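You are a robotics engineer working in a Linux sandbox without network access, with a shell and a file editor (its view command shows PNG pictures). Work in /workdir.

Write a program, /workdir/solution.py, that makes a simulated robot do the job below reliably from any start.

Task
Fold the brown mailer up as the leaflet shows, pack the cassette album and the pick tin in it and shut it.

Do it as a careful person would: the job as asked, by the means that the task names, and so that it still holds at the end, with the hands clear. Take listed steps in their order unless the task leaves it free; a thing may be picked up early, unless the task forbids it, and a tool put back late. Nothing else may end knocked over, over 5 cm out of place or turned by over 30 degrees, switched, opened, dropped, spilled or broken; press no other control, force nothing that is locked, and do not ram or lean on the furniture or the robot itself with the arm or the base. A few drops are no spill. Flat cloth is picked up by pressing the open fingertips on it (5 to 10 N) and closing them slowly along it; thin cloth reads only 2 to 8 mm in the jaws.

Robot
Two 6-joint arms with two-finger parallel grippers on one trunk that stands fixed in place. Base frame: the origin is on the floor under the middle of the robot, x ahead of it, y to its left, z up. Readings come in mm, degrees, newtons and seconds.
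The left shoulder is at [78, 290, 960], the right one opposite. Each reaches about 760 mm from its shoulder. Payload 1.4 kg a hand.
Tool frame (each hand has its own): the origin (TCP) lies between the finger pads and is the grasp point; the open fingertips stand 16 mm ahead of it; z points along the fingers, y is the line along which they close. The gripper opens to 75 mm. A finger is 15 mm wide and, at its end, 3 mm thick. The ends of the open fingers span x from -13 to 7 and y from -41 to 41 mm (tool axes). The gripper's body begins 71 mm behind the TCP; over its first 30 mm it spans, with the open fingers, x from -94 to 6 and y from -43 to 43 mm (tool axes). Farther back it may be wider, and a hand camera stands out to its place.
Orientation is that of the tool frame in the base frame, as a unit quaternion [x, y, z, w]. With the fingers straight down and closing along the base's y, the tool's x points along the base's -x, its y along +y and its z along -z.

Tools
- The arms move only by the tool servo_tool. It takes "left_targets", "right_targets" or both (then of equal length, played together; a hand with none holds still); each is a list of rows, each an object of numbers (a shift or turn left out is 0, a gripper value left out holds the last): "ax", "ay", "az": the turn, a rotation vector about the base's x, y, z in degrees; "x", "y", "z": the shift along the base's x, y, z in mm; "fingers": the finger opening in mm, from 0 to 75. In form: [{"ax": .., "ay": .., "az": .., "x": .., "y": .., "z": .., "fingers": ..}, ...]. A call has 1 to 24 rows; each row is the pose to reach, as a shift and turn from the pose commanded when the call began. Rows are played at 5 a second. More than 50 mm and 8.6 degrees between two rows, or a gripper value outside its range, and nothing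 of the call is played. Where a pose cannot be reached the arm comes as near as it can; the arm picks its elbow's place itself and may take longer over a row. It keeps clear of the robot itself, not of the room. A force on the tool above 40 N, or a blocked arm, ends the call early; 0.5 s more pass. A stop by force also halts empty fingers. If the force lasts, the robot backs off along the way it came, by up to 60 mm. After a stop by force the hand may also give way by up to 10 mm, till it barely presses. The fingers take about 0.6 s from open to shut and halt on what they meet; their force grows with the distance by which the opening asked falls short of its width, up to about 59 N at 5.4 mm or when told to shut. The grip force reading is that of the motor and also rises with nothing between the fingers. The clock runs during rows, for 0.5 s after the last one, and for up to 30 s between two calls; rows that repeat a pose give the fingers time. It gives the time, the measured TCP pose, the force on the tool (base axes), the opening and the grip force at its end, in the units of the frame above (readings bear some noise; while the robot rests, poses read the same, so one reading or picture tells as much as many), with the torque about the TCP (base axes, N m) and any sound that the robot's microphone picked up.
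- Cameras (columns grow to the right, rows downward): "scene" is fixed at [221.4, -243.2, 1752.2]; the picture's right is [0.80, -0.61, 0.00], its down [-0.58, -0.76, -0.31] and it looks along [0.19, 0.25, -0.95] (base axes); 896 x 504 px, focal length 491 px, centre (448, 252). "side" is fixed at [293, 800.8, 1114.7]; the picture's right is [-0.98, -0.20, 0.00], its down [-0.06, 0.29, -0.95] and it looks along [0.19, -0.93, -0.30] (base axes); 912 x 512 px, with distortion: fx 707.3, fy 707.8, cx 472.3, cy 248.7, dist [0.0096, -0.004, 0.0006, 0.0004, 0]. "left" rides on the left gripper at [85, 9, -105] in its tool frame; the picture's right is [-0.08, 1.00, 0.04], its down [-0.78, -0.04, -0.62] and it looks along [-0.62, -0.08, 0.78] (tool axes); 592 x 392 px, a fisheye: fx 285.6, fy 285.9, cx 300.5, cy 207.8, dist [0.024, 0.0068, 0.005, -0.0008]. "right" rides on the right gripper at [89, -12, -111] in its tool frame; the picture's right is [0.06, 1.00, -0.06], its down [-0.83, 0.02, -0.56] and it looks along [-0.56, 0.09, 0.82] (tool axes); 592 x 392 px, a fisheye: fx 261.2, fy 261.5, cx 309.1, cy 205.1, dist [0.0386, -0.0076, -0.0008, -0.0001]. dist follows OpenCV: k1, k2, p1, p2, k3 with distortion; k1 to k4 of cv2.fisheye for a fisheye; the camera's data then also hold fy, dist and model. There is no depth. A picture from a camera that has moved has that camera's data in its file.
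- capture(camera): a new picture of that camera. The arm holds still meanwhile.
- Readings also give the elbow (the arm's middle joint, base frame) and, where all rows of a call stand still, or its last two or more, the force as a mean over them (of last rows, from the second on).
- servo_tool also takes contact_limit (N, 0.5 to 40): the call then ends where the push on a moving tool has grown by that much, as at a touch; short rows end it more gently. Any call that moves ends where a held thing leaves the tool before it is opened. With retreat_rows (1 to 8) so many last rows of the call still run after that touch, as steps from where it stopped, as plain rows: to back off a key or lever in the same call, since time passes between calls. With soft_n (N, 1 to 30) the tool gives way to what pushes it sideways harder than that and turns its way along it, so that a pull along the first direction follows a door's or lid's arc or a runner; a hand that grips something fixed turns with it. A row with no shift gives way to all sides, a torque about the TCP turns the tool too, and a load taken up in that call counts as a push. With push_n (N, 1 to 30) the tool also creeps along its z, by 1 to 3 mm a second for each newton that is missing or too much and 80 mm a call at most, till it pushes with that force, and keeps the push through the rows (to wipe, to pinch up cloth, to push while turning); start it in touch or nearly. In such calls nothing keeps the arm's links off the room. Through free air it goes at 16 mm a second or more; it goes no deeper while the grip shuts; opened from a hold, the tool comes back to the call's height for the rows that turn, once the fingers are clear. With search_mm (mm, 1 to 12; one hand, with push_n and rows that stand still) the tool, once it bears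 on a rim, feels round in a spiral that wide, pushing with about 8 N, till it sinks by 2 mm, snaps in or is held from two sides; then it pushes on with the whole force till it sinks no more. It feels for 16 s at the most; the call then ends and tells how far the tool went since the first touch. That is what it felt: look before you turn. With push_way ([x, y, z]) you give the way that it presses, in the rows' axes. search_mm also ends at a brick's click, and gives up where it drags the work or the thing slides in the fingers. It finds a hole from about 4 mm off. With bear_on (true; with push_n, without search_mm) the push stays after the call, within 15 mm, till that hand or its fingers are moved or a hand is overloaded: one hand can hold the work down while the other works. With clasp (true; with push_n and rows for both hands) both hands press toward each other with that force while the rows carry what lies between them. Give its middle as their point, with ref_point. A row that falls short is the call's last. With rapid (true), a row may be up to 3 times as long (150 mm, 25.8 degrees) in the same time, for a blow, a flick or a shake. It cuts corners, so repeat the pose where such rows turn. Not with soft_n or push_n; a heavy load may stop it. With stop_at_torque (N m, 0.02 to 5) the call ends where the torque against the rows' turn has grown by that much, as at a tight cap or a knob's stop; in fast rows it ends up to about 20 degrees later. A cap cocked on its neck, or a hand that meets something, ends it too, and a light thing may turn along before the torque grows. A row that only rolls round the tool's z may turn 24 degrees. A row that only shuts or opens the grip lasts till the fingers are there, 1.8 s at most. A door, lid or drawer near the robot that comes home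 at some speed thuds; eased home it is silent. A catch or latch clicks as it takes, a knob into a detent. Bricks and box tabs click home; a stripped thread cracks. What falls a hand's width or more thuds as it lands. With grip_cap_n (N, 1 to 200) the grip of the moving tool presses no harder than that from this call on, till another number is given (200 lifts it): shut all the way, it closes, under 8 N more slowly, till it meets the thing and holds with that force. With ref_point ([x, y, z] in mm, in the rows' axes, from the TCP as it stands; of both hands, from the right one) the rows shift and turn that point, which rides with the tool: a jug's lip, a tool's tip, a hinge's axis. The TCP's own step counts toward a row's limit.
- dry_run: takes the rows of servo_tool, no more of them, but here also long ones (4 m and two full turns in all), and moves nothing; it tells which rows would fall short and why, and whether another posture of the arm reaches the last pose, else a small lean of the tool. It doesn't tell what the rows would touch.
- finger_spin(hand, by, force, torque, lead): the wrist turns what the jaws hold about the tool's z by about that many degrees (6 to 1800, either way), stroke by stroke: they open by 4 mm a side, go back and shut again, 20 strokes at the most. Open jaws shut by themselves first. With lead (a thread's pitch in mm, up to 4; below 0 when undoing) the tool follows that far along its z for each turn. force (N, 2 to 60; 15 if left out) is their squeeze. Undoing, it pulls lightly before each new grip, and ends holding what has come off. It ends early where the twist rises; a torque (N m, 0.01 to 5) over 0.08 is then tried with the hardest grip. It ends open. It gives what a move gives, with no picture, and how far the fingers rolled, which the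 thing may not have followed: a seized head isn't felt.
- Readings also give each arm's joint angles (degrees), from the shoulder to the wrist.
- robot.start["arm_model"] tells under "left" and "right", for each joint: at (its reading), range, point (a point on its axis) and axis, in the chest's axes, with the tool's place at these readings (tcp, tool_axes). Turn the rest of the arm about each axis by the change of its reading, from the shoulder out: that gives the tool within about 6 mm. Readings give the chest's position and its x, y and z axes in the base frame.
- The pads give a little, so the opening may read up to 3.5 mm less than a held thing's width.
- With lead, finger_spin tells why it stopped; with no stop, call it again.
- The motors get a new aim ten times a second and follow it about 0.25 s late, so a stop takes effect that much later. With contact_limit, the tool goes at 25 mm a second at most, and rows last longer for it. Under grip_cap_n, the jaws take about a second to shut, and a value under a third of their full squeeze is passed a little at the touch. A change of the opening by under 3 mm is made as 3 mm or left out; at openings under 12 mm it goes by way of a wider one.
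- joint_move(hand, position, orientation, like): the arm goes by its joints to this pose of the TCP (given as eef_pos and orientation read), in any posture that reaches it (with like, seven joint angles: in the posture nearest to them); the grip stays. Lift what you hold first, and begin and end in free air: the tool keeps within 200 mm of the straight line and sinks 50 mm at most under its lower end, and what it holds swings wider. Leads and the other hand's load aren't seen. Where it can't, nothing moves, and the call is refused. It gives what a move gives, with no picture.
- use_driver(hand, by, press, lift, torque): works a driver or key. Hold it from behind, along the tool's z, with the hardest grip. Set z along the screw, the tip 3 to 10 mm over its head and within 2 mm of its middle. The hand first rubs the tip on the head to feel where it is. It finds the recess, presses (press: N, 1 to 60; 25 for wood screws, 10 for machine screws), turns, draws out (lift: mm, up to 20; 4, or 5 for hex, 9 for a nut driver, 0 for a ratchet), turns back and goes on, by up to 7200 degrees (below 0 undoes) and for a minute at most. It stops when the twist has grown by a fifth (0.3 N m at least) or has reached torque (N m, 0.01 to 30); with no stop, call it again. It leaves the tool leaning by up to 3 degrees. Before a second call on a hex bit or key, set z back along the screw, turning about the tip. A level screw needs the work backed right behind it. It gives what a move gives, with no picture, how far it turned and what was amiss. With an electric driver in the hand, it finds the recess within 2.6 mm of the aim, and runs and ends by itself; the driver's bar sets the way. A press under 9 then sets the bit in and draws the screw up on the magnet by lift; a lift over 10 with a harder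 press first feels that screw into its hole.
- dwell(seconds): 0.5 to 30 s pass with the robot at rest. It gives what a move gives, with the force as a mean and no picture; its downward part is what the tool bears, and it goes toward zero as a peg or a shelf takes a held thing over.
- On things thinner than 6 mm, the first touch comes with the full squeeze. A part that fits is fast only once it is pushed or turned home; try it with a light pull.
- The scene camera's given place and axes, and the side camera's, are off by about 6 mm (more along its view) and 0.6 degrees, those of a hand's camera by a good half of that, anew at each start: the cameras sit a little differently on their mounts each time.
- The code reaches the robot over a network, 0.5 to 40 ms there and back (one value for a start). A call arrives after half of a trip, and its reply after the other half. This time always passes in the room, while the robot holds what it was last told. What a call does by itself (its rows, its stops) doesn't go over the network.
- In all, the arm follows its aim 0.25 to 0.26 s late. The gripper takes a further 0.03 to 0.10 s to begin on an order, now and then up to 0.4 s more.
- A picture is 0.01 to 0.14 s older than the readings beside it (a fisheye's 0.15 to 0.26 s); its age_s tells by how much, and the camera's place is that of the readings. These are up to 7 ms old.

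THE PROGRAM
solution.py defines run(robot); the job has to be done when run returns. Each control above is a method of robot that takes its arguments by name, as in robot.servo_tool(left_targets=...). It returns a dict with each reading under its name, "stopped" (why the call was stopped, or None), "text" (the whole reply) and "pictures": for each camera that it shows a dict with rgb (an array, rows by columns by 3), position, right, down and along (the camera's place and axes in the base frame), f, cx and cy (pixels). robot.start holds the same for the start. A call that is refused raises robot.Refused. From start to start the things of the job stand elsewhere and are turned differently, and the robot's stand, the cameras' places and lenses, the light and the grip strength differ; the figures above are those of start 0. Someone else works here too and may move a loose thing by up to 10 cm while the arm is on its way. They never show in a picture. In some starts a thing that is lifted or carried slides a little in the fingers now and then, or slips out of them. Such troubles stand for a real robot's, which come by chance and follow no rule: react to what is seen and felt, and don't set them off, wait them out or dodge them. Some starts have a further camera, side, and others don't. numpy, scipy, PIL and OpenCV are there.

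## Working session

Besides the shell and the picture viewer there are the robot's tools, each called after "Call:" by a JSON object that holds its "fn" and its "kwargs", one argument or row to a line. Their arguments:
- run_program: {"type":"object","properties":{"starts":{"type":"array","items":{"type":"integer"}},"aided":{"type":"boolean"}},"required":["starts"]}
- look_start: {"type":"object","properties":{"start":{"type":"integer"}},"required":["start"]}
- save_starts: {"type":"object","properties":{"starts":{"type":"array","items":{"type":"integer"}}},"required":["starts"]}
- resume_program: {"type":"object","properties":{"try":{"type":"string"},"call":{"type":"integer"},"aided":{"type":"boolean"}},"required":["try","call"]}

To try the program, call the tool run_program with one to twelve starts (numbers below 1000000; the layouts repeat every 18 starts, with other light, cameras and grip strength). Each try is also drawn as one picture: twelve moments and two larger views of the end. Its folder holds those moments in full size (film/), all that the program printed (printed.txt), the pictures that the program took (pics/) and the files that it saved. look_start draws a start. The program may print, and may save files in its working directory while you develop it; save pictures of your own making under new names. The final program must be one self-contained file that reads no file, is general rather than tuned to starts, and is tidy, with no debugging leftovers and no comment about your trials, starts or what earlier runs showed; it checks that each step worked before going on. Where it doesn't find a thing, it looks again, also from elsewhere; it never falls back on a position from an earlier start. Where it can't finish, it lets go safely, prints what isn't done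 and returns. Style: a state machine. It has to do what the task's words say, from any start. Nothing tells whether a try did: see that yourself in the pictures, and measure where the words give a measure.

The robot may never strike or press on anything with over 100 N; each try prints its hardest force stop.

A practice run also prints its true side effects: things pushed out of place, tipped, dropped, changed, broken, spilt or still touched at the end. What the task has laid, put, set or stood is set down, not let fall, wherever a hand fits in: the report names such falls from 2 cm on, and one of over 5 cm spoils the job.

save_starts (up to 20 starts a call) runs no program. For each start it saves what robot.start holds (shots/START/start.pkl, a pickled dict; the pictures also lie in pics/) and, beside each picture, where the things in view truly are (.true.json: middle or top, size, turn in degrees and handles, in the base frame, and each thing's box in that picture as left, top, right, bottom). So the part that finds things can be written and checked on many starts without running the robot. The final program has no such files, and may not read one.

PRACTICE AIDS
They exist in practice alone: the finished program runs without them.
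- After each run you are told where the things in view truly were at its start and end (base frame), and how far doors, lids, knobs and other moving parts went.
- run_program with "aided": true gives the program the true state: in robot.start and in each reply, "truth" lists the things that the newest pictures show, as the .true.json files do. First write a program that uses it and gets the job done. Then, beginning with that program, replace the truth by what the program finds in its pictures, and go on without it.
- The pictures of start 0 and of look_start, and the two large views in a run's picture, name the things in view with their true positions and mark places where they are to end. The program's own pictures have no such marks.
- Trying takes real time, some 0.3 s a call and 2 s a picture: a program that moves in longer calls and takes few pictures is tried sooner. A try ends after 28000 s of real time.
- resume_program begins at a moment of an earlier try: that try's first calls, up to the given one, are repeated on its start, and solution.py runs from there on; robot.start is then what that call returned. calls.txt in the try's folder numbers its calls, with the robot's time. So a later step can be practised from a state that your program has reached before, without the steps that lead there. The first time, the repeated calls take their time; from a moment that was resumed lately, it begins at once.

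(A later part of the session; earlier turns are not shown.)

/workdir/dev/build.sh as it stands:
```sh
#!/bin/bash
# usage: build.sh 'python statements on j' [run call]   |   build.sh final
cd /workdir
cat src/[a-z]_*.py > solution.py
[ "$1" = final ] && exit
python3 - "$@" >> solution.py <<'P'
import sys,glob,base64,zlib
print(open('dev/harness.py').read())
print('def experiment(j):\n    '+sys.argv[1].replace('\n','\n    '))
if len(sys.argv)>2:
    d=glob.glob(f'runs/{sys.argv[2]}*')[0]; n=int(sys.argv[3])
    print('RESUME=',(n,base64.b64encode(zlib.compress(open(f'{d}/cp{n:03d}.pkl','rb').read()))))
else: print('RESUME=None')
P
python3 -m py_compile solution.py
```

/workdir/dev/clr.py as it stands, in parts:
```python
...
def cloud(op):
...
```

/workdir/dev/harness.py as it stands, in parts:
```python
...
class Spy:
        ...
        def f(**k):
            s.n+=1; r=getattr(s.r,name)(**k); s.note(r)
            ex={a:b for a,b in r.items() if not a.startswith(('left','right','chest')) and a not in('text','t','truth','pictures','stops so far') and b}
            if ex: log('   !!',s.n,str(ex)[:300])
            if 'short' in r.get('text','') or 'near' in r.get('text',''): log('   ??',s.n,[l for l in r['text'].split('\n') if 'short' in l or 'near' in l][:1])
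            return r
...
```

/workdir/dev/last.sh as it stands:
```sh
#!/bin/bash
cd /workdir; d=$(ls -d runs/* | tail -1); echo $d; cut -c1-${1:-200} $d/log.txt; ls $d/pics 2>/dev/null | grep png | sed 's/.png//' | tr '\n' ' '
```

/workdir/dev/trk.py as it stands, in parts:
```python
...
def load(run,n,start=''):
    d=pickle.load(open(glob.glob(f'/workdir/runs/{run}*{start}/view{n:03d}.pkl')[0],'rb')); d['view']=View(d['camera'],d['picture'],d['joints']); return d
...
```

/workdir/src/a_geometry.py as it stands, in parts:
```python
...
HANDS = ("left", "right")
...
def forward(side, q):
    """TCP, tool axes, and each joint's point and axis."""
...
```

Call:
{"fn": "resume_program", "kwargs": {
  "try": "025_start0",
  "call": 55,
  "aided": true
}}

```text
start 0: the program ran to its end; ended at 134 s after 11 calls; force stops 0; side effects: order is still touched; picture: runs/029_start0/film.png
truly, at the start (base frame, mm): brown mailer middle [386.0, 23.0, 739.0], turned -93.0 degrees; cassette album middle [509.0, 304.0, 771.0], turned -88.0 degrees; brown mailer inside top [390.0, 23.0, 740.0], turned -93.0 degrees; pick tin middle [470.0, -324.0, 746.0], turned 140.0 degrees; brown mailer left front ear middle [308.0, 147.0, 739.0], turned to -0.0 degrees (shut 90.0, open 0.0); brown mailer left outer wall middle [393.0, 151.0, 739.0], turned to -0.0 degrees (shut 90.0, open 0.0); brown mailer left wall top middle [394.0, 183.0, 739.0], turned to 0.0 degrees (shut 90.0, open 0.0); brown mailer front wall middle [301.0, 27.0, 739.0], turned to 0.0 degrees (shut 90.0, open 0.0); brown mailer left inner wall middle [396.0, 215.0, 739.0], turned to 0.0 degrees (shut 90.0, open 0.0); brown mailer left back ear middle [477.0, 139.0, 739.0], turned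 to 0.0 degrees (shut 90.0, open 0.0); brown mailer back wall middle [472.0, 19.0, 739.0], turned to -0.0 degrees (shut 90.0, open 0.0); brown mailer right front ear middle [296.0, -93.0, 739.0], turned to -0.0 degrees (shut 90.0, open 0.0); brown mailer right outer wall middle [380.0, -104.0, 739.0], turned to -0.0 degrees (shut 90.0, open 0.0); brown mailer left lid wing middle [562.0, 123.0, 739.0], turned to 0.0 degrees (shut 90.0, open 0.0); brown mailer lid middle [556.0, 15.0, 739.0], turned to -0.0 degrees (shut 90.0, open 0.0); brown mailer right wall top middle [378.0, -137.0, 739.0], turned to 0.0 degrees (shut 90.0, open 0.0)
truly, at the end (base frame, mm): brown mailer middle [397.0, -36.0, 739.0], turned -84.0 degrees; cassette album middle [509.0, 304.0, 771.0], turned -88.0 degrees; brown mailer inside top [400.0, -36.0, 740.0], turned -84.0 degrees; pick tin middle [470.0, -324.0, 746.0], turned 140.0 degrees; brown mailer left outer wall middle [384.0, 91.0, 739.0], turned to 0.0 degrees (shut 90.0, open 0.0); brown mailer left back ear middle [450.0, 90.0, 765.0], turned to -3.8 degrees (shut 90.0, open 0.0); brown mailer back wall middle [461.0, -30.0, 767.0], turned to 73.5 degrees (shut 90.0, open 0.0); brown mailer left wall top middle [381.0, 123.0, 739.0], turned to 0.1 degrees (shut 90.0, open 0.0); brown mailer left front ear middle [301.0, 75.0, 740.0], turned to 1.0 degrees (shut 90.0, open 0.0); brown mailer front wall middle [312.0, -45.0, 739.0], turned to 0.3 degrees (shut 90.0, open 0.0); brown mailer left lid wing middle [474.0, 80.0, 849.0], turned to 0.1 degrees (shut 90.0, open 0.0); brown mailer right front ear middle [325.0, -164.0, 739.0], turned to 0.0 degrees (shut 90.0, open 0.0); brown mailer left inner wall middle [377.0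, 155.0, 739.0], turned to 0.0 degrees (shut 90.0, open 0.0); brown mailer lid middle [484.0, -28.0, 848.0], turned to 0.6 degrees (shut 90.0, open 0.0); brown mailer right outer wall middle [409.0, -163.0, 739.0], turned to 0.0 degrees (shut 90.0, open 0.0); brown mailer right lid wing middle [484.0, -133.0, 852.0], turned to 32.4 degrees (shut 90.0, open 0.0)
truly, parts that move: brown mailer left front ear turns from 90 (shut) to 0 (open) degrees: -0 at the start, -0 to 1 on the way, 1 at the end; brown mailer left outer wall turns from 90 (shut) to 0 (open) degrees: -0 at the start, -0 to -0 on the way, 0 at the end; brown mailer left wall top turns from 90 (shut) to 0 (open) degrees: 0 at the start, 0 to 0.1 on the way, 0.1 at the end; brown mailer front wall turns from 90 (shut) to 0 (open) degrees: 0 at the start, 0 to 1.2 on the way, 0.3 at the end; brown mailer left inner wall turns from 90 (shut) to 0 (open) degrees: 0 at the start, 0 to 0 on the way, 0 at the end; brown mailer left back ear turns from 90 (shut) to 0 (open) degrees: 0 at the start, -3.8 to 0 on the way, -3.8 at the end; brown mailer back wall turns from 90 (shut) to 0 (open) degrees: -0 at the start, -0 to 76.2 on the way, 73.5 at the end; brown mailer right front ear turns from 90 (shut) to 0 (open) degrees: -0 at the start, -0 to -0 on the way, 0 at the end
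```

```bash
cd /workdir && dev/last.sh
```

```text
runs/029_start0
56 travel l(22 60 14) e(2 0 -1) F(0 0 0)  bm=[395,-36,739]-85/0 ca=[509,304,771]-88/0 pt=[470,-324,746]140/0 lfe=1 F=1 lbe=-4 B=74 L=1 rbe=-4 rlw=32
57 pin l(18 62 2) e(-3 2 -1) F(-1 2 22)  
58 travel r(-58 158 109) e(-1 0 -1) F(1 0 0)  
59 travel r(-105 56 14) e(0 1 0) F(0 0 0)  
60 hook r(-103 58 4) e(-3 3 2) F(-10 2 17) D113 F=0
61 hook r(-48 48 59) e(25 -7 8) F(-1 0 0) D117 bm=[397,-36,739]-84/0
62 fold_front r(-39 51 53) e(7 -2 4) F(1 0 0) D117 
63 fold_front r(-11 52 30) e(3 2 0) F(-1 0 1) D108 
64 fold_front r(-70 52 97) e(2 -2 1) F(0 0 -1)  
65 LOOK ('right',) (393.4 -31.9 6.0) f=87 b=77 rbe=-2 rw=25 125 | 
File "solution.py", line 1014, in experiment | File "solution.py", line 1002, in need | <run_path>.Failed: F=0.3 | 
66 snap ('scene',) 
END bm=[397,-36,739]-84/0 ca=[509,304,771]-88/0 pt=[470,-324,746]140/0 lfe=1 lbe=-4 B=74 L=1 rbe=-4 rlw=32
077_scene 090_right 091_scene 
```

```bash
cd /workdir
tail -60 runs/016_start2/solution.py | cut -c1-220; ls runs/016_start2; head -c 900 runs/016_start2/log.txt
```

```text
    def __getattr__(s,name):
        def f(**k):
            s.n+=1; r=getattr(s.r,name)(**k); s.note(r)
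            ex={a:b for a,b in r.items() if not a.startswith(('left','right','chest')) and a not in('text','t','truth','pictures','stops so far') and b}
            if ex: log('   !!',s.n,str(ex)[:300])
            if 'short' in r.get('text','') or 'near' in r.get('text',''): log('   ??',s.n,[l for l in r['text'].split('\n') if 'short' in l or 'near' in l][:1])
            return r
        return f
_move=Arms.move
def _m(s,paths,*a,**k):
    import sys
    try: _move(s,paths,*a,**k)
    finally:
        o=f"{s.robot.n} {sys._getframe(1).f_code.co_name} "
        for h in paths:
            p=s.tip(h)[0]; m=s.margin(h,paths[h]); o+=f"{h[0]}{_v(p)} e{_v(p-paths[h][-1].tip)} F{_v(s.force(h))} "+(f'M{m:.0f} ' if m<3 else '')
        log(o,s.robot.news()); checkpoint()
Arms.move=_m
_take=Job.take
def _t(s,camera):
    v=_take(s,camera); r=s.robot
    pickle.dump(dict(camera=camera,picture=v.lens,joints=v.joints,values=s.belief.values,cov=s.belief.cov,truth=r.T),open(f'view{r.n:03d}.pkl','wb')); return v
Job.take=_t
_look=Job.look
def _l(s,*a,**k):
    import sys
    r=_look(s,*a,**k); B=s.belief
    log(s.robot.n,'LOOK',a,_v(B['place']),' '.join(f"{_ab(n)}={B[n]:.0f}"+(f"~{B.spread(n)[0]:.0f}" if B.spread(n)[0]>2 else '') for n in FOLDS if B.spread(n)[0]>0),r if np.isscalar(r) else '','|',s.robot.news()); checkp
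Job.look=_l
def checkpoint():
    j=_JOB; st=({k:v for k,v in j.__dict__.items() if k not in('robot','arms','belief')},{k:v for k,v in j.arms.__dict__.items() if k not in('robot','belief','readings')},(j.belief.values,j.belief.cov),j.robot.T)
    pickle.dump(st,open(f'cp{j.robot.n:03d}.pkl','wb'))
def snap(*cams):
    for c in cams: _JOB.take(c)
    log(_JOB.robot.n,'snap',cams,_JOB.robot.news()); checkpoint()
def run(robot):
    global _JOB
    j=_JOB=Job(Spy(robot,RESUME[0] if RESUME else 0))
    if RESUME:
        a,b,c,T=pickle.loads(zlib.decompress(base64.b64decode(RESUME[1]))); j.__dict__.update(a); j.arms.__dict__.update(b); j.belief.values,j.belief.cov=c; j.robot.T={**T,**j.robot.T}
    try: experiment(j)
    except Exception:
        import traceback; log(traceback.format_exc()[-600:]); snap('scene')
    j.robot.seen={}; log('END',j.robot.news())

def experiment(j):
    j.survey(); A=j.arms; rng=np.random.default_rng(0); data=[]
    h="right"; s0,R0=forward(-1,A.sent[h])[:2]; j.belief.set("place",[0,0,0],0)
    for it in range(120):
        rows=[];Q=[]
        while 1:
            ax=pointing(rng.uniform(-10,85),rng.uniform(-20,60),rng.choice([0,0,90,90,rng.uniform(-40,120)])); v=rng.uniform(-130,330); z=rng.choice([0,rng.uniform(0,90),rng.uniform(0,220)])
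            W=[Way((x,v,z),ax) for x in np.arange(470,130,-15)]; W=[w for w in W if A.solve(h,w)[1]>2]
            if len(W)>8: break
        for w in W:
            q=A.solve(h,w)[0]; p,R=forward(-1,q)[:2]; Q.append(q); rows.append(dict(zip(("x","y","z","ax","ay","az"),map(float,[*(p-s0),*turn_vector(R@R0.T)]))))
        try: data.append((Q,j.robot.r.dry_run(right_targets=rows)["text"]))
        except Exception as e: log(e)
    pickle.dump(data,open("dry.pkl","wb"))
RESUME=None
calls.txt
cp001.pkl
dry.pkl
film
film.png
log.txt
pics
printed.txt
solution.py
view002.pkl
1 survey l(-97.2 417.3 186.5) e(-2.2 -2.7 -3.5) F(0.5 -0.4 0.3) r(-96.0 417.9 190.3) e(-1.0 -2.1 0.3) F(1.4 0.1 0.3)  
END 
```

```bash
cd /workdir && dev/build.sh 'A=j.arms; rng=np.random.default_rng(0); data=[]
A.move({h:[j.here(h).shifted(z=100),j.parked(h)] for h in HANDS},hold=2)
S={h:forward(SIDE[h],A.sent[h])[:2] for h in HANDS}
while len(data)<220:
    ax={h:pointing(rng.uniform(-10,60),rng.uniform(-10,60),rng.choice([0,90,rng.uniform(-40,135)])) for h in HANDS}
    p={h:np.array([rng.uniform(-60,90),0,rng.choice([0,rng.uniform(0,60),rng.uniform(0,180)])]) for h in HANDS}; c=rng.uniform(-70,70)
    W={h:[Way(p[h]+[0,v+SIDE[h]*c,0],ax[h]) for v in np.arange(150,-18,-7)] for h in HANDS}
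    if min(A.margin(h,W[h]) for h in HANDS)<3: continue
    Q={h:[A.solve(h,w)[0] for w in W[h]] for h in HANDS}; T={}
    for h in HANDS:
        T[h+"_targets"]=[dict(zip(("x","y","z","ax","ay","az"),map(float,[*(f[0]-S[h][0]),*turn_vector(f[1]@S[h][1].T)]))) for f in [forward(SIDE[h],q) for q in Q[h]]]
    try: data.append((Q,j.robot.r.dry_run(**T)["text"]))
    except Exception as e: log(e); data.append(None)
pickle.dump(data,open("dry.pkl","wb"))' 025 55
```

```text
(no output)
```

Call:
{"fn": "resume_program", "kwargs": {
  "try": "025_start0",
  "call": 55,
  "aided": true
}}

```text
start 0: the program ran to its end; ended at 117 s after 221 calls; force stops 0; side effects: none; picture: runs/030_start0/film.png
truly, at the start (base frame, mm): brown mailer middle [386.0, 23.0, 739.0], turned -93.0 degrees; cassette album middle [509.0, 304.0, 771.0], turned -88.0 degrees; brown mailer inside top [390.0, 23.0, 740.0], turned -93.0 degrees; pick tin middle [470.0, -324.0, 746.0], turned 140.0 degrees; brown mailer left front ear middle [308.0, 147.0, 739.0], turned to -0.0 degrees (shut 90.0, open 0.0); brown mailer left outer wall middle [393.0, 151.0, 739.0], turned to -0.0 degrees (shut 90.0, open 0.0); brown mailer left wall top middle [394.0, 183.0, 739.0], turned to 0.0 degrees (shut 90.0, open 0.0); brown mailer front wall middle [301.0, 27.0, 739.0], turned to 0.0 degrees (shut 90.0, open 0.0); brown mailer left inner wall middle [396.0, 215.0, 739.0], turned to 0.0 degrees (shut 90.0, open 0.0); brown mailer left back ear middle [477.0, 139.0, 739.0], turned to 0.0 degrees (shut 90.0, open 0.0); brown mailer back wall middle [472.0, 19.0, 739.0], turned to -0.0 degrees (shut 90.0, open 0.0); brown mailer right front ear middle [296.0, -93.0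, 739.0], turned to -0.0 degrees (shut 90.0, open 0.0); brown mailer right outer wall middle [380.0, -104.0, 739.0], turned to -0.0 degrees (shut 90.0, open 0.0); brown mailer left lid wing middle [562.0, 123.0, 739.0], turned to 0.0 degrees (shut 90.0, open 0.0); brown mailer lid middle [556.0, 15.0, 739.0], turned to -0.0 degrees (shut 90.0, open 0.0); brown mailer right wall top middle [378.0, -137.0, 739.0], turned to 0.0 degrees (shut 90.0, open 0.0)
truly, at the end (base frame, mm): brown mailer middle [395.0, -36.0, 739.0], turned -85.0 degrees; cassette album middle [509.0, 304.0, 771.0], turned -88.0 degrees; brown mailer inside top [399.0, -36.0, 740.0], turned -85.0 degrees; pick tin middle [470.0, -324.0, 746.0], turned 140.0 degrees; brown mailer right lid wing middle [475.0, -135.0, 853.0], turned to 32.4 degrees (shut 90.0, open 0.0); brown mailer lid middle [477.0, -29.0, 849.0], turned to 1.2 degrees (shut 90.0, open 0.0); brown mailer front wall middle [310.0, -44.0, 740.0], turned to 1.2 degrees (shut 90.0, open 0.0); brown mailer right back ear middle [470.0, -150.0, 766.0], turned to -3.8 degrees (shut 90.0, open 0.0); brown mailer tuck flap middle [494.0, -27.0, 928.0], turned to 0.0 degrees (shut 90.0, open 0.0); brown mailer back wall middle [458.0, -31.0, 767.0], turned to 76.2 degrees (shut 90.0, open 0.0); brown mailer right front ear middle [321.0, -163.0, 740.0], turned to 0.0 degrees (shut 90.0, open 0.0); brown mailer right outer wall middle [406.0, -163.0, 739.0], turned to 0.0 degrees (shut 90.0, open 0.0); brown mailer left lid wing middle [467.0, 79.0, 850.0], turned to 0.1 degrees (shut 90.0, open 0.0); brown mailer right wall top middle [409.0, -196.0, 739.0], turned to -0.0 degrees (shut 90.0, open 0.0); brown mailer left front ear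 middle [300.0, 76.0, 740.0], turned to 1.0 degrees (shut 90.0, open 0.0); brown mailer right inner wall middle [412.0, -228.0, 739.0], turned to -0.0 degrees (shut 90.0, open 0.0)
truly, parts that move: brown mailer left front ear turns from 90 (shut) to 0 (open) degrees: -0 at the start, -0 to 1 on the way, 1 at the end; brown mailer left outer wall turns from 90 (shut) to 0 (open) degrees: -0 at the start, -0 to -0 on the way, 0 at the end; brown mailer left wall top turns from 90 (shut) to 0 (open) degrees: 0 at the start, 0 to 0 on the way, 0 at the end; brown mailer front wall turns from 90 (shut) to 0 (open) degrees: 0 at the start, 0 to 1.2 on the way, 1.2 at the end; brown mailer left inner wall turns from 90 (shut) to 0 (open) degrees: 0 at the start, 0 to 0 on the way, 0 at the end; brown mailer left back ear turns from 90 (shut) to 0 (open) degrees: 0 at the start, 0 to 0 on the way, 0 at the end; brown mailer back wall turns from 90 (shut) to 0 (open) degrees: -0 at the start, -0 to 76.2 on the way, 76.2 at the end; brown mailer right front ear turns from 90 (shut) to 0 (open) degrees: -0 at the start, -0 to -0 on the way, 0 at the end
```

```bash
cd /workdir && dev/last.sh | tail -4; python3 -c "
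import pickle,glob
d=pickle.load(open(sorted(glob.glob('runs/*/dry.pkl'))[-1],'rb'))
for x in d[:3]: print(x[1][:600])"
```

```text
   ?? 56 ['right hand out of reach, approached as far as the arm can: row 3 (row 3: joint 4 at its end (1 is at the shoulder); short by 21.0 mm and 1.0 degrees)']
56 experiment l(-37 -23 133) e(36 -483 -62) F(0 0 -2) r(87 150 174) e(232 -226 -21) F(4 1 0) M-7  bm=[395,-36,739]-85/0 ca=[509,304,771]-88/0 pt=[470,-324,746]140/0 lfe=1 F=1 B=76 L=1 rbe=-4 rlw=32
END bm=[395,-36,739]-85/0 ca=[509,304,771]-88/0 pt=[470,-324,746]140/0 lfe=1 F=1 B=76 L=1 rbe=-4 rlw=32
077_scene left hand would fall short: row 1, 2, 3, 4, 5, 6, 7, 8, 9, 10, 11, 12, 13, 14, 15, 16, 17, 18, 19, 20, 21, 22, 23, 24 (row 1: the arm is stretched; short by 158.0 mm and 15.0 degrees; no clear posture reaches the last pose from here)
right hand would fall short: row 1, 2, 3, 4, 5, 6, 7, 8, 9, 10, 11, 12, 13, 14, 15, 16, 17, 18, 19, 20, 21, 22, 23, 24 (row 1: the arm would meet the other arm; short by 220.0 mm and 48.0 degrees; no clear posture reaches the last pose from here)
left hand would fall short: row 1, 2, 3, 4, 5, 6, 7, 8, 9, 10, 11, 12, 13, 14, 15, 16, 17, 18, 19, 20, 21, 22, 23, 24 (row 1: the arm would meet the other arm; short by 229.0 mm and 37.0 degrees; no clear posture reaches the last pose from here)
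right hand would fall short: row 1, 2, 3, 4, 5, 6, 7, 8, 9, 10, 11, 12, 13, 14, 15, 16, 17, 18, 19, 20, 21, 22, 23, 24 (row 1: the arm can't take that pose from this posture; short by 288.0 mm and 17.0 degrees; no clear posture reaches the last pose from here)
left hand would fall short: row 1, 2, 3, 4, 5, 6, 7, 8, 9, 10, 11, 12, 13, 14, 15, 16, 17, 18, 19, 20, 21, 22, 23, 24 (row 1: joint 6 at its end (1 is at the shoulder); short by 48.0 mm and 12.0 degrees; no clear posture reaches the last pose from here)
right hand would fall short: row 1, 2, 3, 4, 5, 6, 7, 8, 9, 10, 11, 12, 13, 14, 15, 16, 17, 18, 19, 20, 21, 22, 23, 24 (row 1: joint 4 at its end (1 is at the shoulder); short by 284.0 mm and 56.0 degrees; no clear posture reaches the last pose from here)
```

```bash
cd /workdir; dev/build.sh 'A=j.arms; rng=np.random.default_rng(0); data=[]
for h in HANDS: A.move({h:[Way((0,190,120),pointing(15,15,45))]},hold=5); A.start_afresh(h)
S={h:forward(SIDE[h],A.sent[h])[:2] for h in HANDS}
while len(data)<220:
    ax={h:pointing(rng.uniform(-10,50),rng.uniform(-10,50),rng.choice([0,90,rng.uniform(-30,125)])) for h in HANDS}
    p={h:np.array([rng.uniform(-60,90),0,rng.choice([0,rng.uniform(0,60),rng.uniform(0,180)])]) for h in HANDS}; c=rng.uniform(-70,70)
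    W={h:[Way(p[h]+[0,v+SIDE[h]*c,0],ax[h]) for v in np.arange(150,-18,-7)] for h in HANDS}
    if min(A.margin(h,W[h]) for h in HANDS)<3: continue
    Q={h:[A.solve(h,w)[0] for w in W[h]] for h in HANDS}; T={}
    for h in HANDS:
        T[h+"_targets"]=[dict(zip(("x","y","z","ax","ay","az"),map(float,[*(f[0]-S[h][0]),*turn_vector(f[1]@S[h][1].T)]))) for f in [forward(SIDE[h],q) for q in Q[h]]]
    try: data.append((Q,j.robot.r.dry_run(**T)["text"]))
    except Exception as e: log(e); data.append(None)
pickle.dump(data,open("dry.pkl","wb"))' 017 17
```

```text
(no output)
```

Call:
{"fn": "resume_program", "kwargs": {
  "try": "017_start0",
  "call": 17,
  "aided": true
}}

```text
start 0: the program ran to its end; ended at 45 s after 222 calls; force stops 0; side effects: none; picture: runs/031_start0/film.png
truly, at the start (base frame, mm): brown mailer middle [386.0, 23.0, 739.0], turned -93.0 degrees; cassette album middle [509.0, 304.0, 771.0], turned -88.0 degrees; brown mailer inside top [390.0, 23.0, 740.0], turned -93.0 degrees; pick tin middle [470.0, -324.0, 746.0], turned 140.0 degrees; brown mailer left front ear middle [308.0, 147.0, 739.0], turned to -0.0 degrees (shut 90.0, open 0.0); brown mailer left outer wall middle [393.0, 151.0, 739.0], turned to -0.0 degrees (shut 90.0, open 0.0); brown mailer left wall top middle [394.0, 183.0, 739.0], turned to 0.0 degrees (shut 90.0, open 0.0); brown mailer front wall middle [301.0, 27.0, 739.0], turned to 0.0 degrees (shut 90.0, open 0.0); brown mailer left inner wall middle [396.0, 215.0, 739.0], turned to 0.0 degrees (shut 90.0, open 0.0); brown mailer left back ear middle [477.0, 139.0, 739.0], turned to 0.0 degrees (shut 90.0, open 0.0); brown mailer back wall middle [472.0, 19.0, 739.0], turned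 to -0.0 degrees (shut 90.0, open 0.0); brown mailer right front ear middle [296.0, -93.0, 739.0], turned to -0.0 degrees (shut 90.0, open 0.0); brown mailer right outer wall middle [380.0, -104.0, 739.0], turned to -0.0 degrees (shut 90.0, open 0.0); brown mailer left lid wing middle [562.0, 123.0, 739.0], turned to 0.0 degrees (shut 90.0, open 0.0); brown mailer lid middle [556.0, 15.0, 739.0], turned to -0.0 degrees (shut 90.0, open 0.0); brown mailer right wall top middle [378.0, -137.0, 739.0], turned to 0.0 degrees (shut 90.0, open 0.0)
truly, at the end (base frame, mm): brown mailer middle [386.0, 23.0, 739.0], turned -93.0 degrees; cassette album middle [509.0, 304.0, 771.0], turned -88.0 degrees; brown mailer inside top [390.0, 23.0, 740.0], turned -93.0 degrees; pick tin middle [470.0, -324.0, 746.0], turned 140.0 degrees; brown mailer right inner wall middle [377.0, -169.0, 739.0], turned to 0.0 degrees (shut 90.0, open 0.0); brown mailer left inner wall middle [396.0, 215.0, 739.0], turned to 0.0 degrees (shut 90.0, open 0.0); brown mailer right wall top middle [378.0, -137.0, 739.0], turned to 0.0 degrees (shut 90.0, open 0.0); brown mailer left wall top middle [394.0, 183.0, 739.0], turned to 0.0 degrees (shut 90.0, open 0.0); brown mailer right outer wall middle [380.0, -104.0, 739.0], turned to -0.0 degrees (shut 90.0, open 0.0); brown mailer left outer wall middle [393.0, 151.0, 739.0], turned to -0.0 degrees (shut 90.0, open 0.0); brown mailer right front ear middle [296.0, -93.0, 739.0], turned to -0.0 degrees (shut 90.0, open 0.0); brown mailer left front ear middle [308.0, 147.0, 739.0], turned to -0.0 degrees (shut 90.0, open 0.0); brown mailer left back ear middle [477.0, 139.0, 739.0], turned to 0.0 degrees (shut 90.0, open 0.0); brown mailer right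 back ear middle [465.0, -101.0, 739.0], turned to 0.0 degrees (shut 90.0, open 0.0); brown mailer left lid wing middle [562.0, 123.0, 739.0], turned to 0.0 degrees (shut 90.0, open 0.0); brown mailer right lid wing middle [552.0, -94.0, 739.0], turned to 0.0 degrees (shut 90.0, open 0.0)
truly, parts that move: brown mailer left front ear turns from 90 (shut) to 0 (open) degrees: -0 at the start, -0 to -0 on the way, -0 at the end; brown mailer left outer wall turns from 90 (shut) to 0 (open) degrees: -0 at the start, -0 to -0 on the way, -0 at the end; brown mailer left wall top turns from 90 (shut) to 0 (open) degrees: 0 at the start, 0 to 0 on the way, 0 at the end; brown mailer front wall turns from 90 (shut) to 0 (open) degrees: 0 at the start, 0 to 0 on the way, 0 at the end; brown mailer left inner wall turns from 90 (shut) to 0 (open) degrees: 0 at the start, 0 to 0 on the way, 0 at the end; brown mailer left back ear turns from 90 (shut) to 0 (open) degrees: 0 at the start, 0 to 0 on the way, 0 at the end; brown mailer back wall turns from 90 (shut) to 0 (open) degrees: -0 at the start, -0 to -0 on the way, -0 at the end; brown mailer right front ear turns from 90 (shut) to 0 (open) degrees: -0 at the start, -0 to -0 on the way, -0 at the end
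```

```bash
cd /workdir && dev/last.sh | tail -4; python3 -c "
import pickle,glob
d=pickle.load(open(sorted(glob.glob('runs/*/dry.pkl'))[-1],'rb'))
for x in d[:3]: print(x[1][:500])"
```

```text
18 experiment l(1 190 120) e(1 0 0) F(1 0 0)  bm=[386,23,739]-93/0 ca=[509,304,771]-88/0 pt=[470,-324,746]140/0
19 experiment r(0 191 119) e(0 1 -1) F(1 -1 0)  
END bm=[386,23,739]-93/0 ca=[509,304,771]-88/0 pt=[470,-324,746]140/0
023_right every row is in reach
every row is in reach
every row is in reach
```

```bash
cd /workdir && cat > dev/t2.py <<'E'
from dev.clr import *
import re
d=[x for x in pickle.load(open(glob.glob('runs/031*/dry.pkl')[0],'rb')) if x]
def balls(side,q):
    tcp,ax,P,_=forward(side,q)
    return np.array([tcp+ax@[95,0,-123],tcp+ax@[-64,0,-39],P[3],P[4],P[2],(P[2]+P[3])/2,tcp,tcp+ax@[-44,0,-90]])
N=['cam','hand','j4','j5','elb','fore','tcp','body']
free=[];hit=[];from collections import Counter;C=Counter()
for Q,t in d:
    m=re.findall(r'\(row (\d+): ([^;]*);',t)
    k=min([int(x[0]) for x in m],default=25); why=[x[1] for x in m if int(x[0])==k]; C[(tuple(why),k==1)]+=1
    free+=[(Q['left'][i],Q['right'][i]) for i in range(k-1)]
    if k>1 and any('other arm' in w for w in why): hit.append((Q['left'][k-1],Q['right'][k-1]))
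print(C)
pickle.dump((free,hit),open('dev/armarm.pkl','wb'))
D=lambda l:np.array([np.linalg.norm(balls(1,a)[:,None]-balls(-1,b),axis=2) for a,b in l])
F,H=D(free),D(hit); lo=F.min(0); print(len(F),len(H)); print(np.round(np.minimum(lo,lo.T)))
from scipy.spatial import cKDTree
def cd(a,b):
    P=cloud(3)[0]; A=forward(1,a);B=forward(-1,b); return cKDTree(A[0]+P@A[1].T).query(B[0]+P@B[1].T)[0].min()
print(np.sort([round(cd(*x)) for x in hit])); print(np.sort(np.round(H[:,1,1])))
E
python3 -m dev.t2
```

```text
Counter({((), False): 167, (('the arm would meet the other arm',), False): 53})
4918 53
[[ 41.   5.  45.  25. 149.  39.  43.  19.]
 [  5.   3.  53.  19. 198.  99.  10.   5.]
 [ 45.  53.  21.  19. 105.  48.  58.  43.]
 [ 25.  19.  19.   8. 155.  36.  20.  13.]
 [149. 198. 105. 155. 243. 158. 233. 195.]
 [ 39.  99.  48.  36. 158.  89. 135.  99.]
 [ 43.  10.  58.  20. 233. 135.   3.  16.]
 [ 19.   5.  43.  13. 195.  99.  16.   6.]]
[ 0  1  1  2  2  2  2  2  2  2  2  2  2  2  2  2  2  3  3  3  3  3  3  3  4  4  4  5  8  8 10 11 12 15 16 18 19 23 24 25 25 25 27 30 31 32 34 34 37 38 41 55 64]
[ 23.  25.  58.  58.  61.  64.  69.  70.  76.  77.  79.  79.  79.  80.  82.  84.  90.  90.  95.  96.  99. 101. 104. 104. 105. 106. 106. 107. 110. 111. 112. 114. 118. 119. 124. 124. 127. 127. 128.
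 131. 134. 134. 137. 144. 153. 155. 164. 175. 179. 184. 190. 194. 211.]
```

```bash
cd /workdir && cat > dev/t2.py <<'E'
from dev.clr import *
import re
d=[x for x in pickle.load(open(glob.glob('runs/031*/dry.pkl')[0],'rb')) if x]
st=pickle.load(open(glob.glob('runs/031*/cp019.pkl')[0],'rb'))[1]['aim']
def balls(side,q):
    tcp,ax,P,_=forward(side,q)
    return np.array([tcp+ax@[95,0,-123],tcp+ax@[-64,0,-39],P[3],P[4],P[2],(P[2]+P[3])/2,tcp,tcp+ax@[-44,0,-90]])
free=[];hit=[]
for Q,t in d:
  for h in HANDS:
    m=re.findall(h+r' hand.*\(row (\d+): ([^;]*);',t); k=int(m[0][0]) if m else 25
    pair=lambda q:(q,st['right']) if h=='left' else(st['left'],q)
    free+=[pair(q) for q in Q[h][:k-1]]
    if m: hit.append(pair(Q[h][k-1]))
D=lambda l:np.array([np.linalg.norm(balls(1,a)[:,None]-balls(-1,b),axis=2) for a,b in l])
F,H=D(free),D(hit); lo=F.min(0); print(len(F),len(H)); print(np.round(np.minimum(lo,lo.T)))
from scipy.spatial import cKDTree
def cd(a,b):
    P=cloud(3)[0]; A=forward(1,a);B=forward(-1,b); return cKDTree(A[0]+P@A[1].T).query(B[0]+P@B[1].T)[0].min()
print(np.sort([round(cd(*x)) for x in hit])); print(np.sort(np.round(H[:,1,1]))); print(np.sort([round(cd(*x)) for x,f in zip(free,F) if f.min()<130])[:40])
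lo=np.minimum(lo,lo.T); print((H<lo).sum(0))
E
python3 -m dev.t2
```

```text
10056 74
[[206. 163. 176. 158. 350. 286. 172. 168.]
 [163.  48.  84.  58. 309. 194.  68.  77.]
 [176.  84. 139. 109. 255. 187. 126.  89.]
 [158.  58. 109. 131. 298. 190.  78.  89.]
 [350. 309. 255. 298. 371. 293. 350. 306.]
 [286. 194. 187. 190. 293. 253. 247. 189.]
 [172.  68. 126.  78. 350. 247. 117.  71.]
 [168.  77.  89.  89. 306. 189.  71.  99.]]
[  2  18  38  40  64  73  73  76  77  77  84  88  91  93  94  97 100 106 116 117 119 119 119 120 123 124 124 124 127 127 128 129 129 130 133 136 138 140 143 143 144 150 151 151 152 153 154 155 156
 156 158 160 162 162 164 164 166 171 172 176 178 180 180 184 187 188 198 198 201 204 204 208 221 226]
[ 75.  97. 127. 139. 141. 142. 147. 154. 156. 162. 165. 166. 169. 175. 176. 177. 178. 180. 181. 187. 187. 191. 200. 201. 201. 202. 204. 207. 208. 210. 210. 211. 212. 213. 213. 214. 214. 215. 215.
 216. 217. 217. 217. 220. 224. 225. 226. 230. 232. 232. 233. 234. 241. 245. 245. 246. 251. 252. 252. 253. 254. 256. 257. 258. 268. 271. 272. 273. 279. 285. 291. 294. 303. 308.]
[ 2  2  2  3  3  3  4  4  4  4  4  4  5  5  5  6  6  7  7  7  7  7  8  9  9  9 10 10 11 11 12 13 14 14 16 16 16 16 16 16]
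[[0 0 0 0 0 0 0 0]
 [0 0 0 0 0 0 0 0]
 [0 0 0 0 0 0 0 0]
 [0 0 0 1 0 0 0 0]
 [0 0 0 0 0 0 0 0]
 [0 0 0 0 0 0 0 0]
 [0 0 0 0 0 0 0 0]
 [0 0 0 0 0 0 0 0]]
```

```bash
cd /workdir && cat > dev/t2.py <<'E'
from dev.clr import *
import re
d=[x for x in pickle.load(open(glob.glob('runs/031*/dry.pkl')[0],'rb')) if x]
from scipy.spatial import cKDTree
def cd(a,b):
    P=cloud(3)[0]; A=forward(1,a);B=forward(-1,b); return round(cKDTree(A[0]+P@A[1].T).query(B[0]+P@B[1].T)[0].min())
n=0
for Q,t in d:
    if 'other' in t and n<7:
        n+=1; print(t.replace('would fall short','').replace('the arm would meet the other arm','meet').replace('no clear posture reaches the last pose from here','nc')[:330]); print([cd(a,b) for a,b in zip(Q['left'],Q['right'])])
for Q,t in d[:4]: print(t[:20],[cd(a,b) for a,b in zip(Q['left'],Q['right'])])
E
python3 -m dev.t2
```

```text
left hand : row 12 (row 12: meet; short by 3.0 mm and 0.0 degrees; another posture of the arm reaches the last pose)
[167, 153, 140, 127, 114, 101, 89, 77, 66, 53, 42, 31, 25, 19, 12, 8, 5, 5, 4, 0, 5, 5, 7, 14]
left hand : row 12, 13, 14 (row 12: meet; short by 6.0 mm and 0.0 degrees; another posture of the arm reaches the last pose)
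right hand : row 13, 14 (row 13: meet; short by 7.0 mm and 0.0 degrees; another posture of the arm reaches the last pose)
[170, 157, 144, 130, 117, 104, 91, 79, 67, 56, 45, 32, 18, 6, 5, 2, 4, 3, 2, 2, 2, 2, 1, 3]
left hand : row 16, 17, 18 (row 16: meet; short by 6.0 mm and 0.0 degrees; another posture of the arm reaches the last pose)
right hand : row 17, 18 (row 17: meet; short by 7.0 mm and 0.0 degrees; nc; it does with the tool turned by [3.0, -14.0, -4.0] degrees about the base axes)
[206, 192, 179, 165, 152, 138, 125, 111, 98, 85, 73, 60, 48, 37, 30, 24, 21, 17, 12, 9, 6, 6, 9, 10]
left hand : row 22 (row 22: meet; short by 3.0 mm and 0.0 degrees; another posture of the arm reaches the last pose)
[258, 245, 232, 219, 206, 193, 180, 167, 154, 141, 129, 116, 104, 91, 77, 63, 49, 35, 22, 8, 3, 0, 1, 2]
left hand : row 19 (row 19: meet; short by 3.0 mm and 0.0 degrees; another posture of the arm reaches the last pose)
[212, 198, 184, 170, 156, 142, 128, 114, 100, 86, 73, 59, 45, 31, 18, 8, 3, 0, 2, 3, 1, 2, 3, 2]
left hand : row 20 (row 20: meet; short by 4.0 mm and 0.0 degrees; another posture of the arm reaches the last pose)
[250, 236, 223, 209, 195, 181, 167, 153, 140, 126, 112, 99, 86, 72, 60, 47, 33, 19, 5, 3, 0, 2, 1, 2]
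left hand : row 24 (row 24: meet; short by 3.0 mm and 0.0 degrees; another posture of the arm reaches the last pose)
[298, 285, 271, 258, 244, 231, 217, 204, 191, 178, 165, 152, 140, 127, 115, 103, 91, 79, 66, 55, 45, 37, 30, 27]
every row is in reac [273, 259, 246, 233, 220, 207, 194, 181, 169, 156, 144, 132, 121, 109, 98, 86, 73, 60, 48, 35, 23, 10, 4, 0]
every row is in reac [138, 124, 110, 96, 82, 68, 55, 41, 28, 16, 4, 3, 2, 2, 2, 2, 2, 2, 1, 2, 1, 1, 2, 3]
every row is in reac [264, 250, 237, 223, 209, 195, 182, 168, 154, 141, 127, 113, 100, 86, 72, 59, 45, 32, 19, 5, 2, 2, 1, 1]
every row is in reac [163, 149, 135, 121, 107, 93, 79, 65, 51, 37, 24, 10, 4, 3, 1, 1, 1, 1, 1, 0, 1, 1, 2, 3]
```

```bash
cd /workdir && cat > dev/t2.py <<'E'
from dev.clr import *
import re
d=[x for x in pickle.load(open(glob.glob('runs/031*/dry.pkl')[0],'rb')) if x]
def balls(side,q):
    tcp,ax,P,_=forward(side,q)
    return np.array([tcp+ax@[95,0,-123],tcp+ax@[-64,0,-39],P[3],P[4],tcp])
n=0
for Q,t in d:
    if 'other' in t and n<22:
        n+=1; m=re.findall(r'short: row ([\d, ]*)\(row (\d+).*?short by ([\d.]*)',t); k=int(m[0][1])-1
        L=forward(1,Q['left'][k]);R=forward(-1,Q['right'][k])
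        D=np.linalg.norm(balls(1,Q['left'][k])[:,None]-balls(-1,Q['right'][k]),axis=2)
        print(m[0][0][:24],m[0][2],np.round(L[0]-R[0]),np.round(np.diag(D)),round(D.min()))
E
python3 -m dev.t2
```

```text
12  3.0 [ -45.  149. -175.] [406. 164. 208. 193. 234.] 86
12, 13, 14  6.0 [-39. 147.  90.] [284. 134. 157. 137. 177.] 112
16, 17, 18  6.0 [ 56.  87. 124.] [264. 179. 217. 208. 162.] 94
22  3.0 [ 41.  11. -53.] [179.  76. 189. 149.  68.] 68
19  3.0 [ 26.  57. -87.] [267. 124. 241. 200. 108.] 56
20  4.0 [ 22.  37. -45.] [ 96.  80. 160. 123.  62.] 62
24  3.0 [-80.  -7. 133.] [230. 127. 260. 211. 156.] 77
11  5.0 [  0. 163. -97.] [290. 184. 186. 183. 190.] 121
24  7.0 [ 69. -21.  11.] [115.  82. 149. 133.  73.] 47
22, 23  8.0 [  40.   16. -177.] [340. 194. 220. 202. 182.] 34
13  4.0 [ 12. 135. 163.] [354. 155. 194. 178. 212.] 84
23, 24  8.0 [59. -4. 29.] [257.  31. 150. 112.  65.] 31
20, 21, 22  6.0 [-77.  41.  -3.] [231.  25. 162. 137.  87.] 25
22, 23  8.0 [-88.  22. -39.] [193. 132. 130. 119.  99.] 74
21, 22, 23  6.0 [-13.  27.   2.] [114.  58. 164. 135.  30.] 30
17  3.0 [-1. 80.  6.] [ 89. 110. 142. 139.  80.] 80
20, 21, 22  7.0 [-40.  42. -12.] [234.  90. 172. 125.  59.] 59
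10, 11, 12  6.0 [-33. 171.   6.] [294. 114. 137. 131. 175.] 110
22  5.0 [18. 12. -2.] [197.  64. 173. 134.  21.] 21
13  4.0 [ 16. 132. -26.] [235. 107. 177. 144. 135.] 97
22  3.0 [  75.    5. -156.] [135. 211. 230. 221. 173.] 72
16, 17, 18  7.0 [81. 93. 73.] [328. 106. 203. 186. 143.] 106
```

```bash
cd /workdir && dev/build.sh 'A=j.arms; rng=np.random.default_rng(0); data=[]
for h in HANDS: A.move({h:[Way((0,230,120),pointing(15,15,45))]},hold=5); A.start_afresh(h)
S=forward(-1,A.sent["right"])[:2]
for o in ((0,0,0),(0,30,0),(30,45,0),(40,0,45),(10,20,45),(0,0,90),(0,30,90),(40,10,90)):
  A.move({"left":[Way((0,30,70),pointing(*o))]},hold=5); A.start_afresh("left"); n=0
  while n<35:
    ax=pointing(rng.uniform(-10,50),rng.uniform(-10,50),rng.choice([0,90,rng.uniform(-30,125)])); p=np.array([rng.uniform(-130,130),0,rng.uniform(20,150)])
    W=[Way(p+[0,v,0],ax) for v in np.arange(150,-42,-8)]
    if A.margin("right",W)<3: continue
    Q=[A.solve("right",w)[0] for w in W]; n+=1
    T=[dict(zip(("x","y","z","ax","ay","az"),map(float,[*(f[0]-S[0]),*turn_vector(f[1]@S[1].T)]))) for f in [forward(-1,q) for q in Q]]
    data.append((A.joints("left"),Q,j.robot.r.dry_run(right_targets=T)["text"]))
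pickle.dump(data,open("dry.pkl","wb"))' 017 17
cat > dev/t2.py <<'E'
from dev.clr import *
import re
d=pickle.load(open(glob.glob('runs/032*/dry.pkl')[0],'rb'))
from scipy.spatial import cKDTree
def cd(a,b):
    P=cloud(3)[0]; A=forward(1,a);B=forward(-1,b); return round(cKDTree(A[0]+P@A[1].T).query(B[0]+P@B[1].T)[0].min())
bl=lambda s,q:(lambda t:t[0]+t[1]@[-64,0,-39])(forward(s,q))
H=[];F=[]
for l,Q,t in d:
    m=re.findall(r'\(row (\d+): ([^;]*);',t); k=int(m[0][0])-1 if m else 24
    if m and 'other' in m[0][1] and k>0: H.append((cd(l,Q[k]),round(np.linalg.norm(bl(1,l)-bl(-1,Q[k])))))
    if k>0: F.append(min((cd(l,q),round(np.linalg.norm(bl(1,l)-bl(-1,q)))) for q in Q[max(k-8,0):k]))
print(len(H),len(F)); print(np.percentile(H,[0,5,25,50,75,95,100],axis=0).T); print(np.percentile(F,[0,5,25,50,75,95,100],axis=0).T)
E
```

```text
(no output)
```

Call:
{"fn": "resume_program", "kwargs": {
  "try": "017_start0",
  "call": 17,
  "aided": true
}}

```text
start 0: the program ran to its end; ended at 68 s after 290 calls; force stops 0; side effects: none; picture: runs/032_start0/film.png
truly, at the start (base frame, mm): brown mailer middle [386.0, 23.0, 739.0], turned -93.0 degrees; cassette album middle [509.0, 304.0, 771.0], turned -88.0 degrees; brown mailer inside top [390.0, 23.0, 740.0], turned -93.0 degrees; pick tin middle [470.0, -324.0, 746.0], turned 140.0 degrees; brown mailer left front ear middle [308.0, 147.0, 739.0], turned to -0.0 degrees (shut 90.0, open 0.0); brown mailer left outer wall middle [393.0, 151.0, 739.0], turned to -0.0 degrees (shut 90.0, open 0.0); brown mailer left wall top middle [394.0, 183.0, 739.0], turned to 0.0 degrees (shut 90.0, open 0.0); brown mailer front wall middle [301.0, 27.0, 739.0], turned to 0.0 degrees (shut 90.0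, open 0.0); brown mailer left inner wall middle [396.0, 215.0, 739.0], turned to 0.0 degrees (shut 90.0, open 0.0); brown mailer left back ear middle [477.0, 139.0, 739.0], turned to 0.0 degrees (shut 90.0, open 0.0); brown mailer back wall middle [472.0, 19.0, 739.0], turned to -0.0 degrees (shut 90.0, open 0.0); brown mailer right front ear middle [296.0, -93.0, 739.0], turned to -0.0 degrees (shut 90.0, open 0.0); brown mailer right outer wall middle [380.0, -104.0, 739.0], turned to -0.0 degrees (shut 90.0, open 0.0); brown mailer left lid wing middle [562.0, 123.0, 739.0], turned to 0.0 degrees (shut 90.0, open 0.0); brown mailer lid middle [556.0, 15.0, 739.0], turned to -0.0 degrees (shut 90.0, open 0.0); brown mailer right wall top middle [378.0, -137.0, 739.0], turned to 0.0 degrees (shut 90.0, open 0.0)
truly, at the end (base frame, mm): brown mailer middle [386.0, 23.0, 739.0], turned -93.0 degrees; cassette album middle [509.0, 304.0, 771.0], turned -88.0 degrees; brown mailer inside top [390.0, 23.0, 740.0], turned -93.0 degrees; pick tin middle [470.0, -324.0, 746.0], turned 140.0 degrees; brown mailer front wall middle [301.0, 27.0, 739.0], turned to 0.0 degrees (shut 90.0, open 0.0); brown mailer left outer wall middle [393.0, 151.0, 739.0], turned to -0.0 degrees (shut 90.0, open 0.0); brown mailer back wall middle [472.0, 19.0, 739.0], turned to -0.0 degrees (shut 90.0, open 0.0); brown mailer right inner wall middle [377.0, -169.0, 739.0], turned to 0.0 degrees (shut 90.0, open 0.0); brown mailer left front ear middle [308.0, 147.0, 739.0], turned to -0.0 degrees (shut 90.0, open 0.0); brown mailer right wall top middle [378.0, -137.0, 739.0], turned to 0.0 degrees (shut 90.0, open 0.0); brown mailer left wall top middle [394.0, 183.0, 739.0], turned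 to 0.0 degrees (shut 90.0, open 0.0); brown mailer left back ear middle [477.0, 139.0, 739.0], turned to 0.0 degrees (shut 90.0, open 0.0); brown mailer right outer wall middle [380.0, -104.0, 739.0], turned to -0.0 degrees (shut 90.0, open 0.0); brown mailer right front ear middle [296.0, -93.0, 739.0], turned to -0.0 degrees (shut 90.0, open 0.0); brown mailer left inner wall middle [396.0, 215.0, 739.0], turned to 0.0 degrees (shut 90.0, open 0.0); brown mailer right back ear middle [465.0, -101.0, 739.0], turned to 0.0 degrees (shut 90.0, open 0.0)
truly, parts that move: brown mailer left front ear turns from 90 (shut) to 0 (open) degrees: -0 at the start, -0 to -0 on the way, -0 at the end; brown mailer left outer wall turns from 90 (shut) to 0 (open) degrees: -0 at the start, -0 to -0 on the way, -0 at the end; brown mailer left wall top turns from 90 (shut) to 0 (open) degrees: 0 at the start, 0 to 0 on the way, 0 at the end; brown mailer front wall turns from 90 (shut) to 0 (open) degrees: 0 at the start, 0 to 0 on the way, 0 at the end; brown mailer left inner wall turns from 90 (shut) to 0 (open) degrees: 0 at the start, 0 to 0 on the way, 0 at the end; brown mailer left back ear turns from 90 (shut) to 0 (open) degrees: 0 at the start, 0 to 0 on the way, 0 at the end; brown mailer back wall turns from 90 (shut) to 0 (open) degrees: -0 at the start, -0 to -0 on the way, -0 at the end; brown mailer right front ear turns from 90 (shut) to 0 (open) degrees: -0 at the start, -0 to -0 on the way, -0 at the end
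```

```bash
cd /workdir && dev/last.sh | tail -3; python3 -m dev.t2
```

```text
27 experiment l(-1 28 71) e(-1 -2 1) F(0 0 1)  
END bm=[386,23,739]-93/0 ca=[509,304,771]-88/0 pt=[470,-324,746]140/0
023_right 151 269
[[  0.    1.    2.    4.   14.   39.   55. ]
 [ 13.   29.5  60.5  88.  122.  155.  181. ]]
[[  0.    1.    2.    4.   19.   45.6  64. ]
 [ 13.   38.4  70.  103.  132.  175.6 237. ]]
```

```bash
cd /workdir && cat > dev/t2.py <<'E'
from dev.clr import *
import re
from scipy.optimize import least_squares
d=pickle.load(open(glob.glob('runs/032*/dry.pkl')[0],'rb'))
H=[];F=[]
for l,Q,t in d:
    m=re.findall(r'\(row (\d+): ([^;]*); short by ([\d.]*)',t); k=int(m[0][0])-1 if m else 24
    if m and 'other' in m[0][1] and k>0: H.append((l,Q[k]))
    F+=[(l,q) for q in Q[max(k-12,0):max(k-1,0)]]
def fr(L):
    o=[]
    for s,i in((1,0),(-1,1)):
        f=[forward(s,x[i]) for x in L]; o.append((np.array([a[0] for a in f]),np.array([a[1] for a in f]),np.array([a[2] for a in f])))
    return o
H,F=fr(H),fr(F)
G=np.array([(x,0,z) for x in range(-100,111,10) for z in range(-180,21,10)],float)
def P(o): return np.concatenate([o[0][:,None]+np.einsum('nij,gj->ngi',o[1],G),o[2][:,3:4],o[2][:,3:4]*.7+o[2][:,2:3]*.3],1).astype(np.float32)
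hl,hr,fl,fR=P(H[0]),P(H[1]),P(F[0]),P(F[1]); n=hl.shape[1]
lo=np.array([np.linalg.norm(fl[:,i:i+1]-fR,axis=2).min(0) for i in range(n)]); lo=np.minimum(lo,lo.T)
E=np.array([np.linalg.norm(hl[:,i:i+1]-hr,axis=2)<lo[i] for i in range(n)]).transpose(1,0,2); E=E|E.transpose(0,2,1)
nm=[tuple(map(int,g[[0,2]])) for g in G]+['j4','fore']
for _ in range(10):
    c=E.sum(0); i,k=np.unravel_index(c.argmax(),c.shape); print(len(E),c.max(),nm[i],nm[k],round(lo[i,k])); E=E[~E[:,i,k]]
E
python3 -m dev.t2
```

```text
151 35 (-70, -120) (-40, -170) 95
116 15 (-60, -170) j4 127
101 9 (-40, -180) (-10, -130) 113
92 8 (-60, -110) (-50, -180) 101
84 5 (-100, -160) (-50, -180) 82
79 5 (-100, -150) (110, -110) 35
74 4 (-100, -150) (-30, -80) 58
70 4 (-100, -140) (-50, -180) 79
66 3 (0, -180) fore 127
63 2 (-100, -180) (20, -160) 55
```

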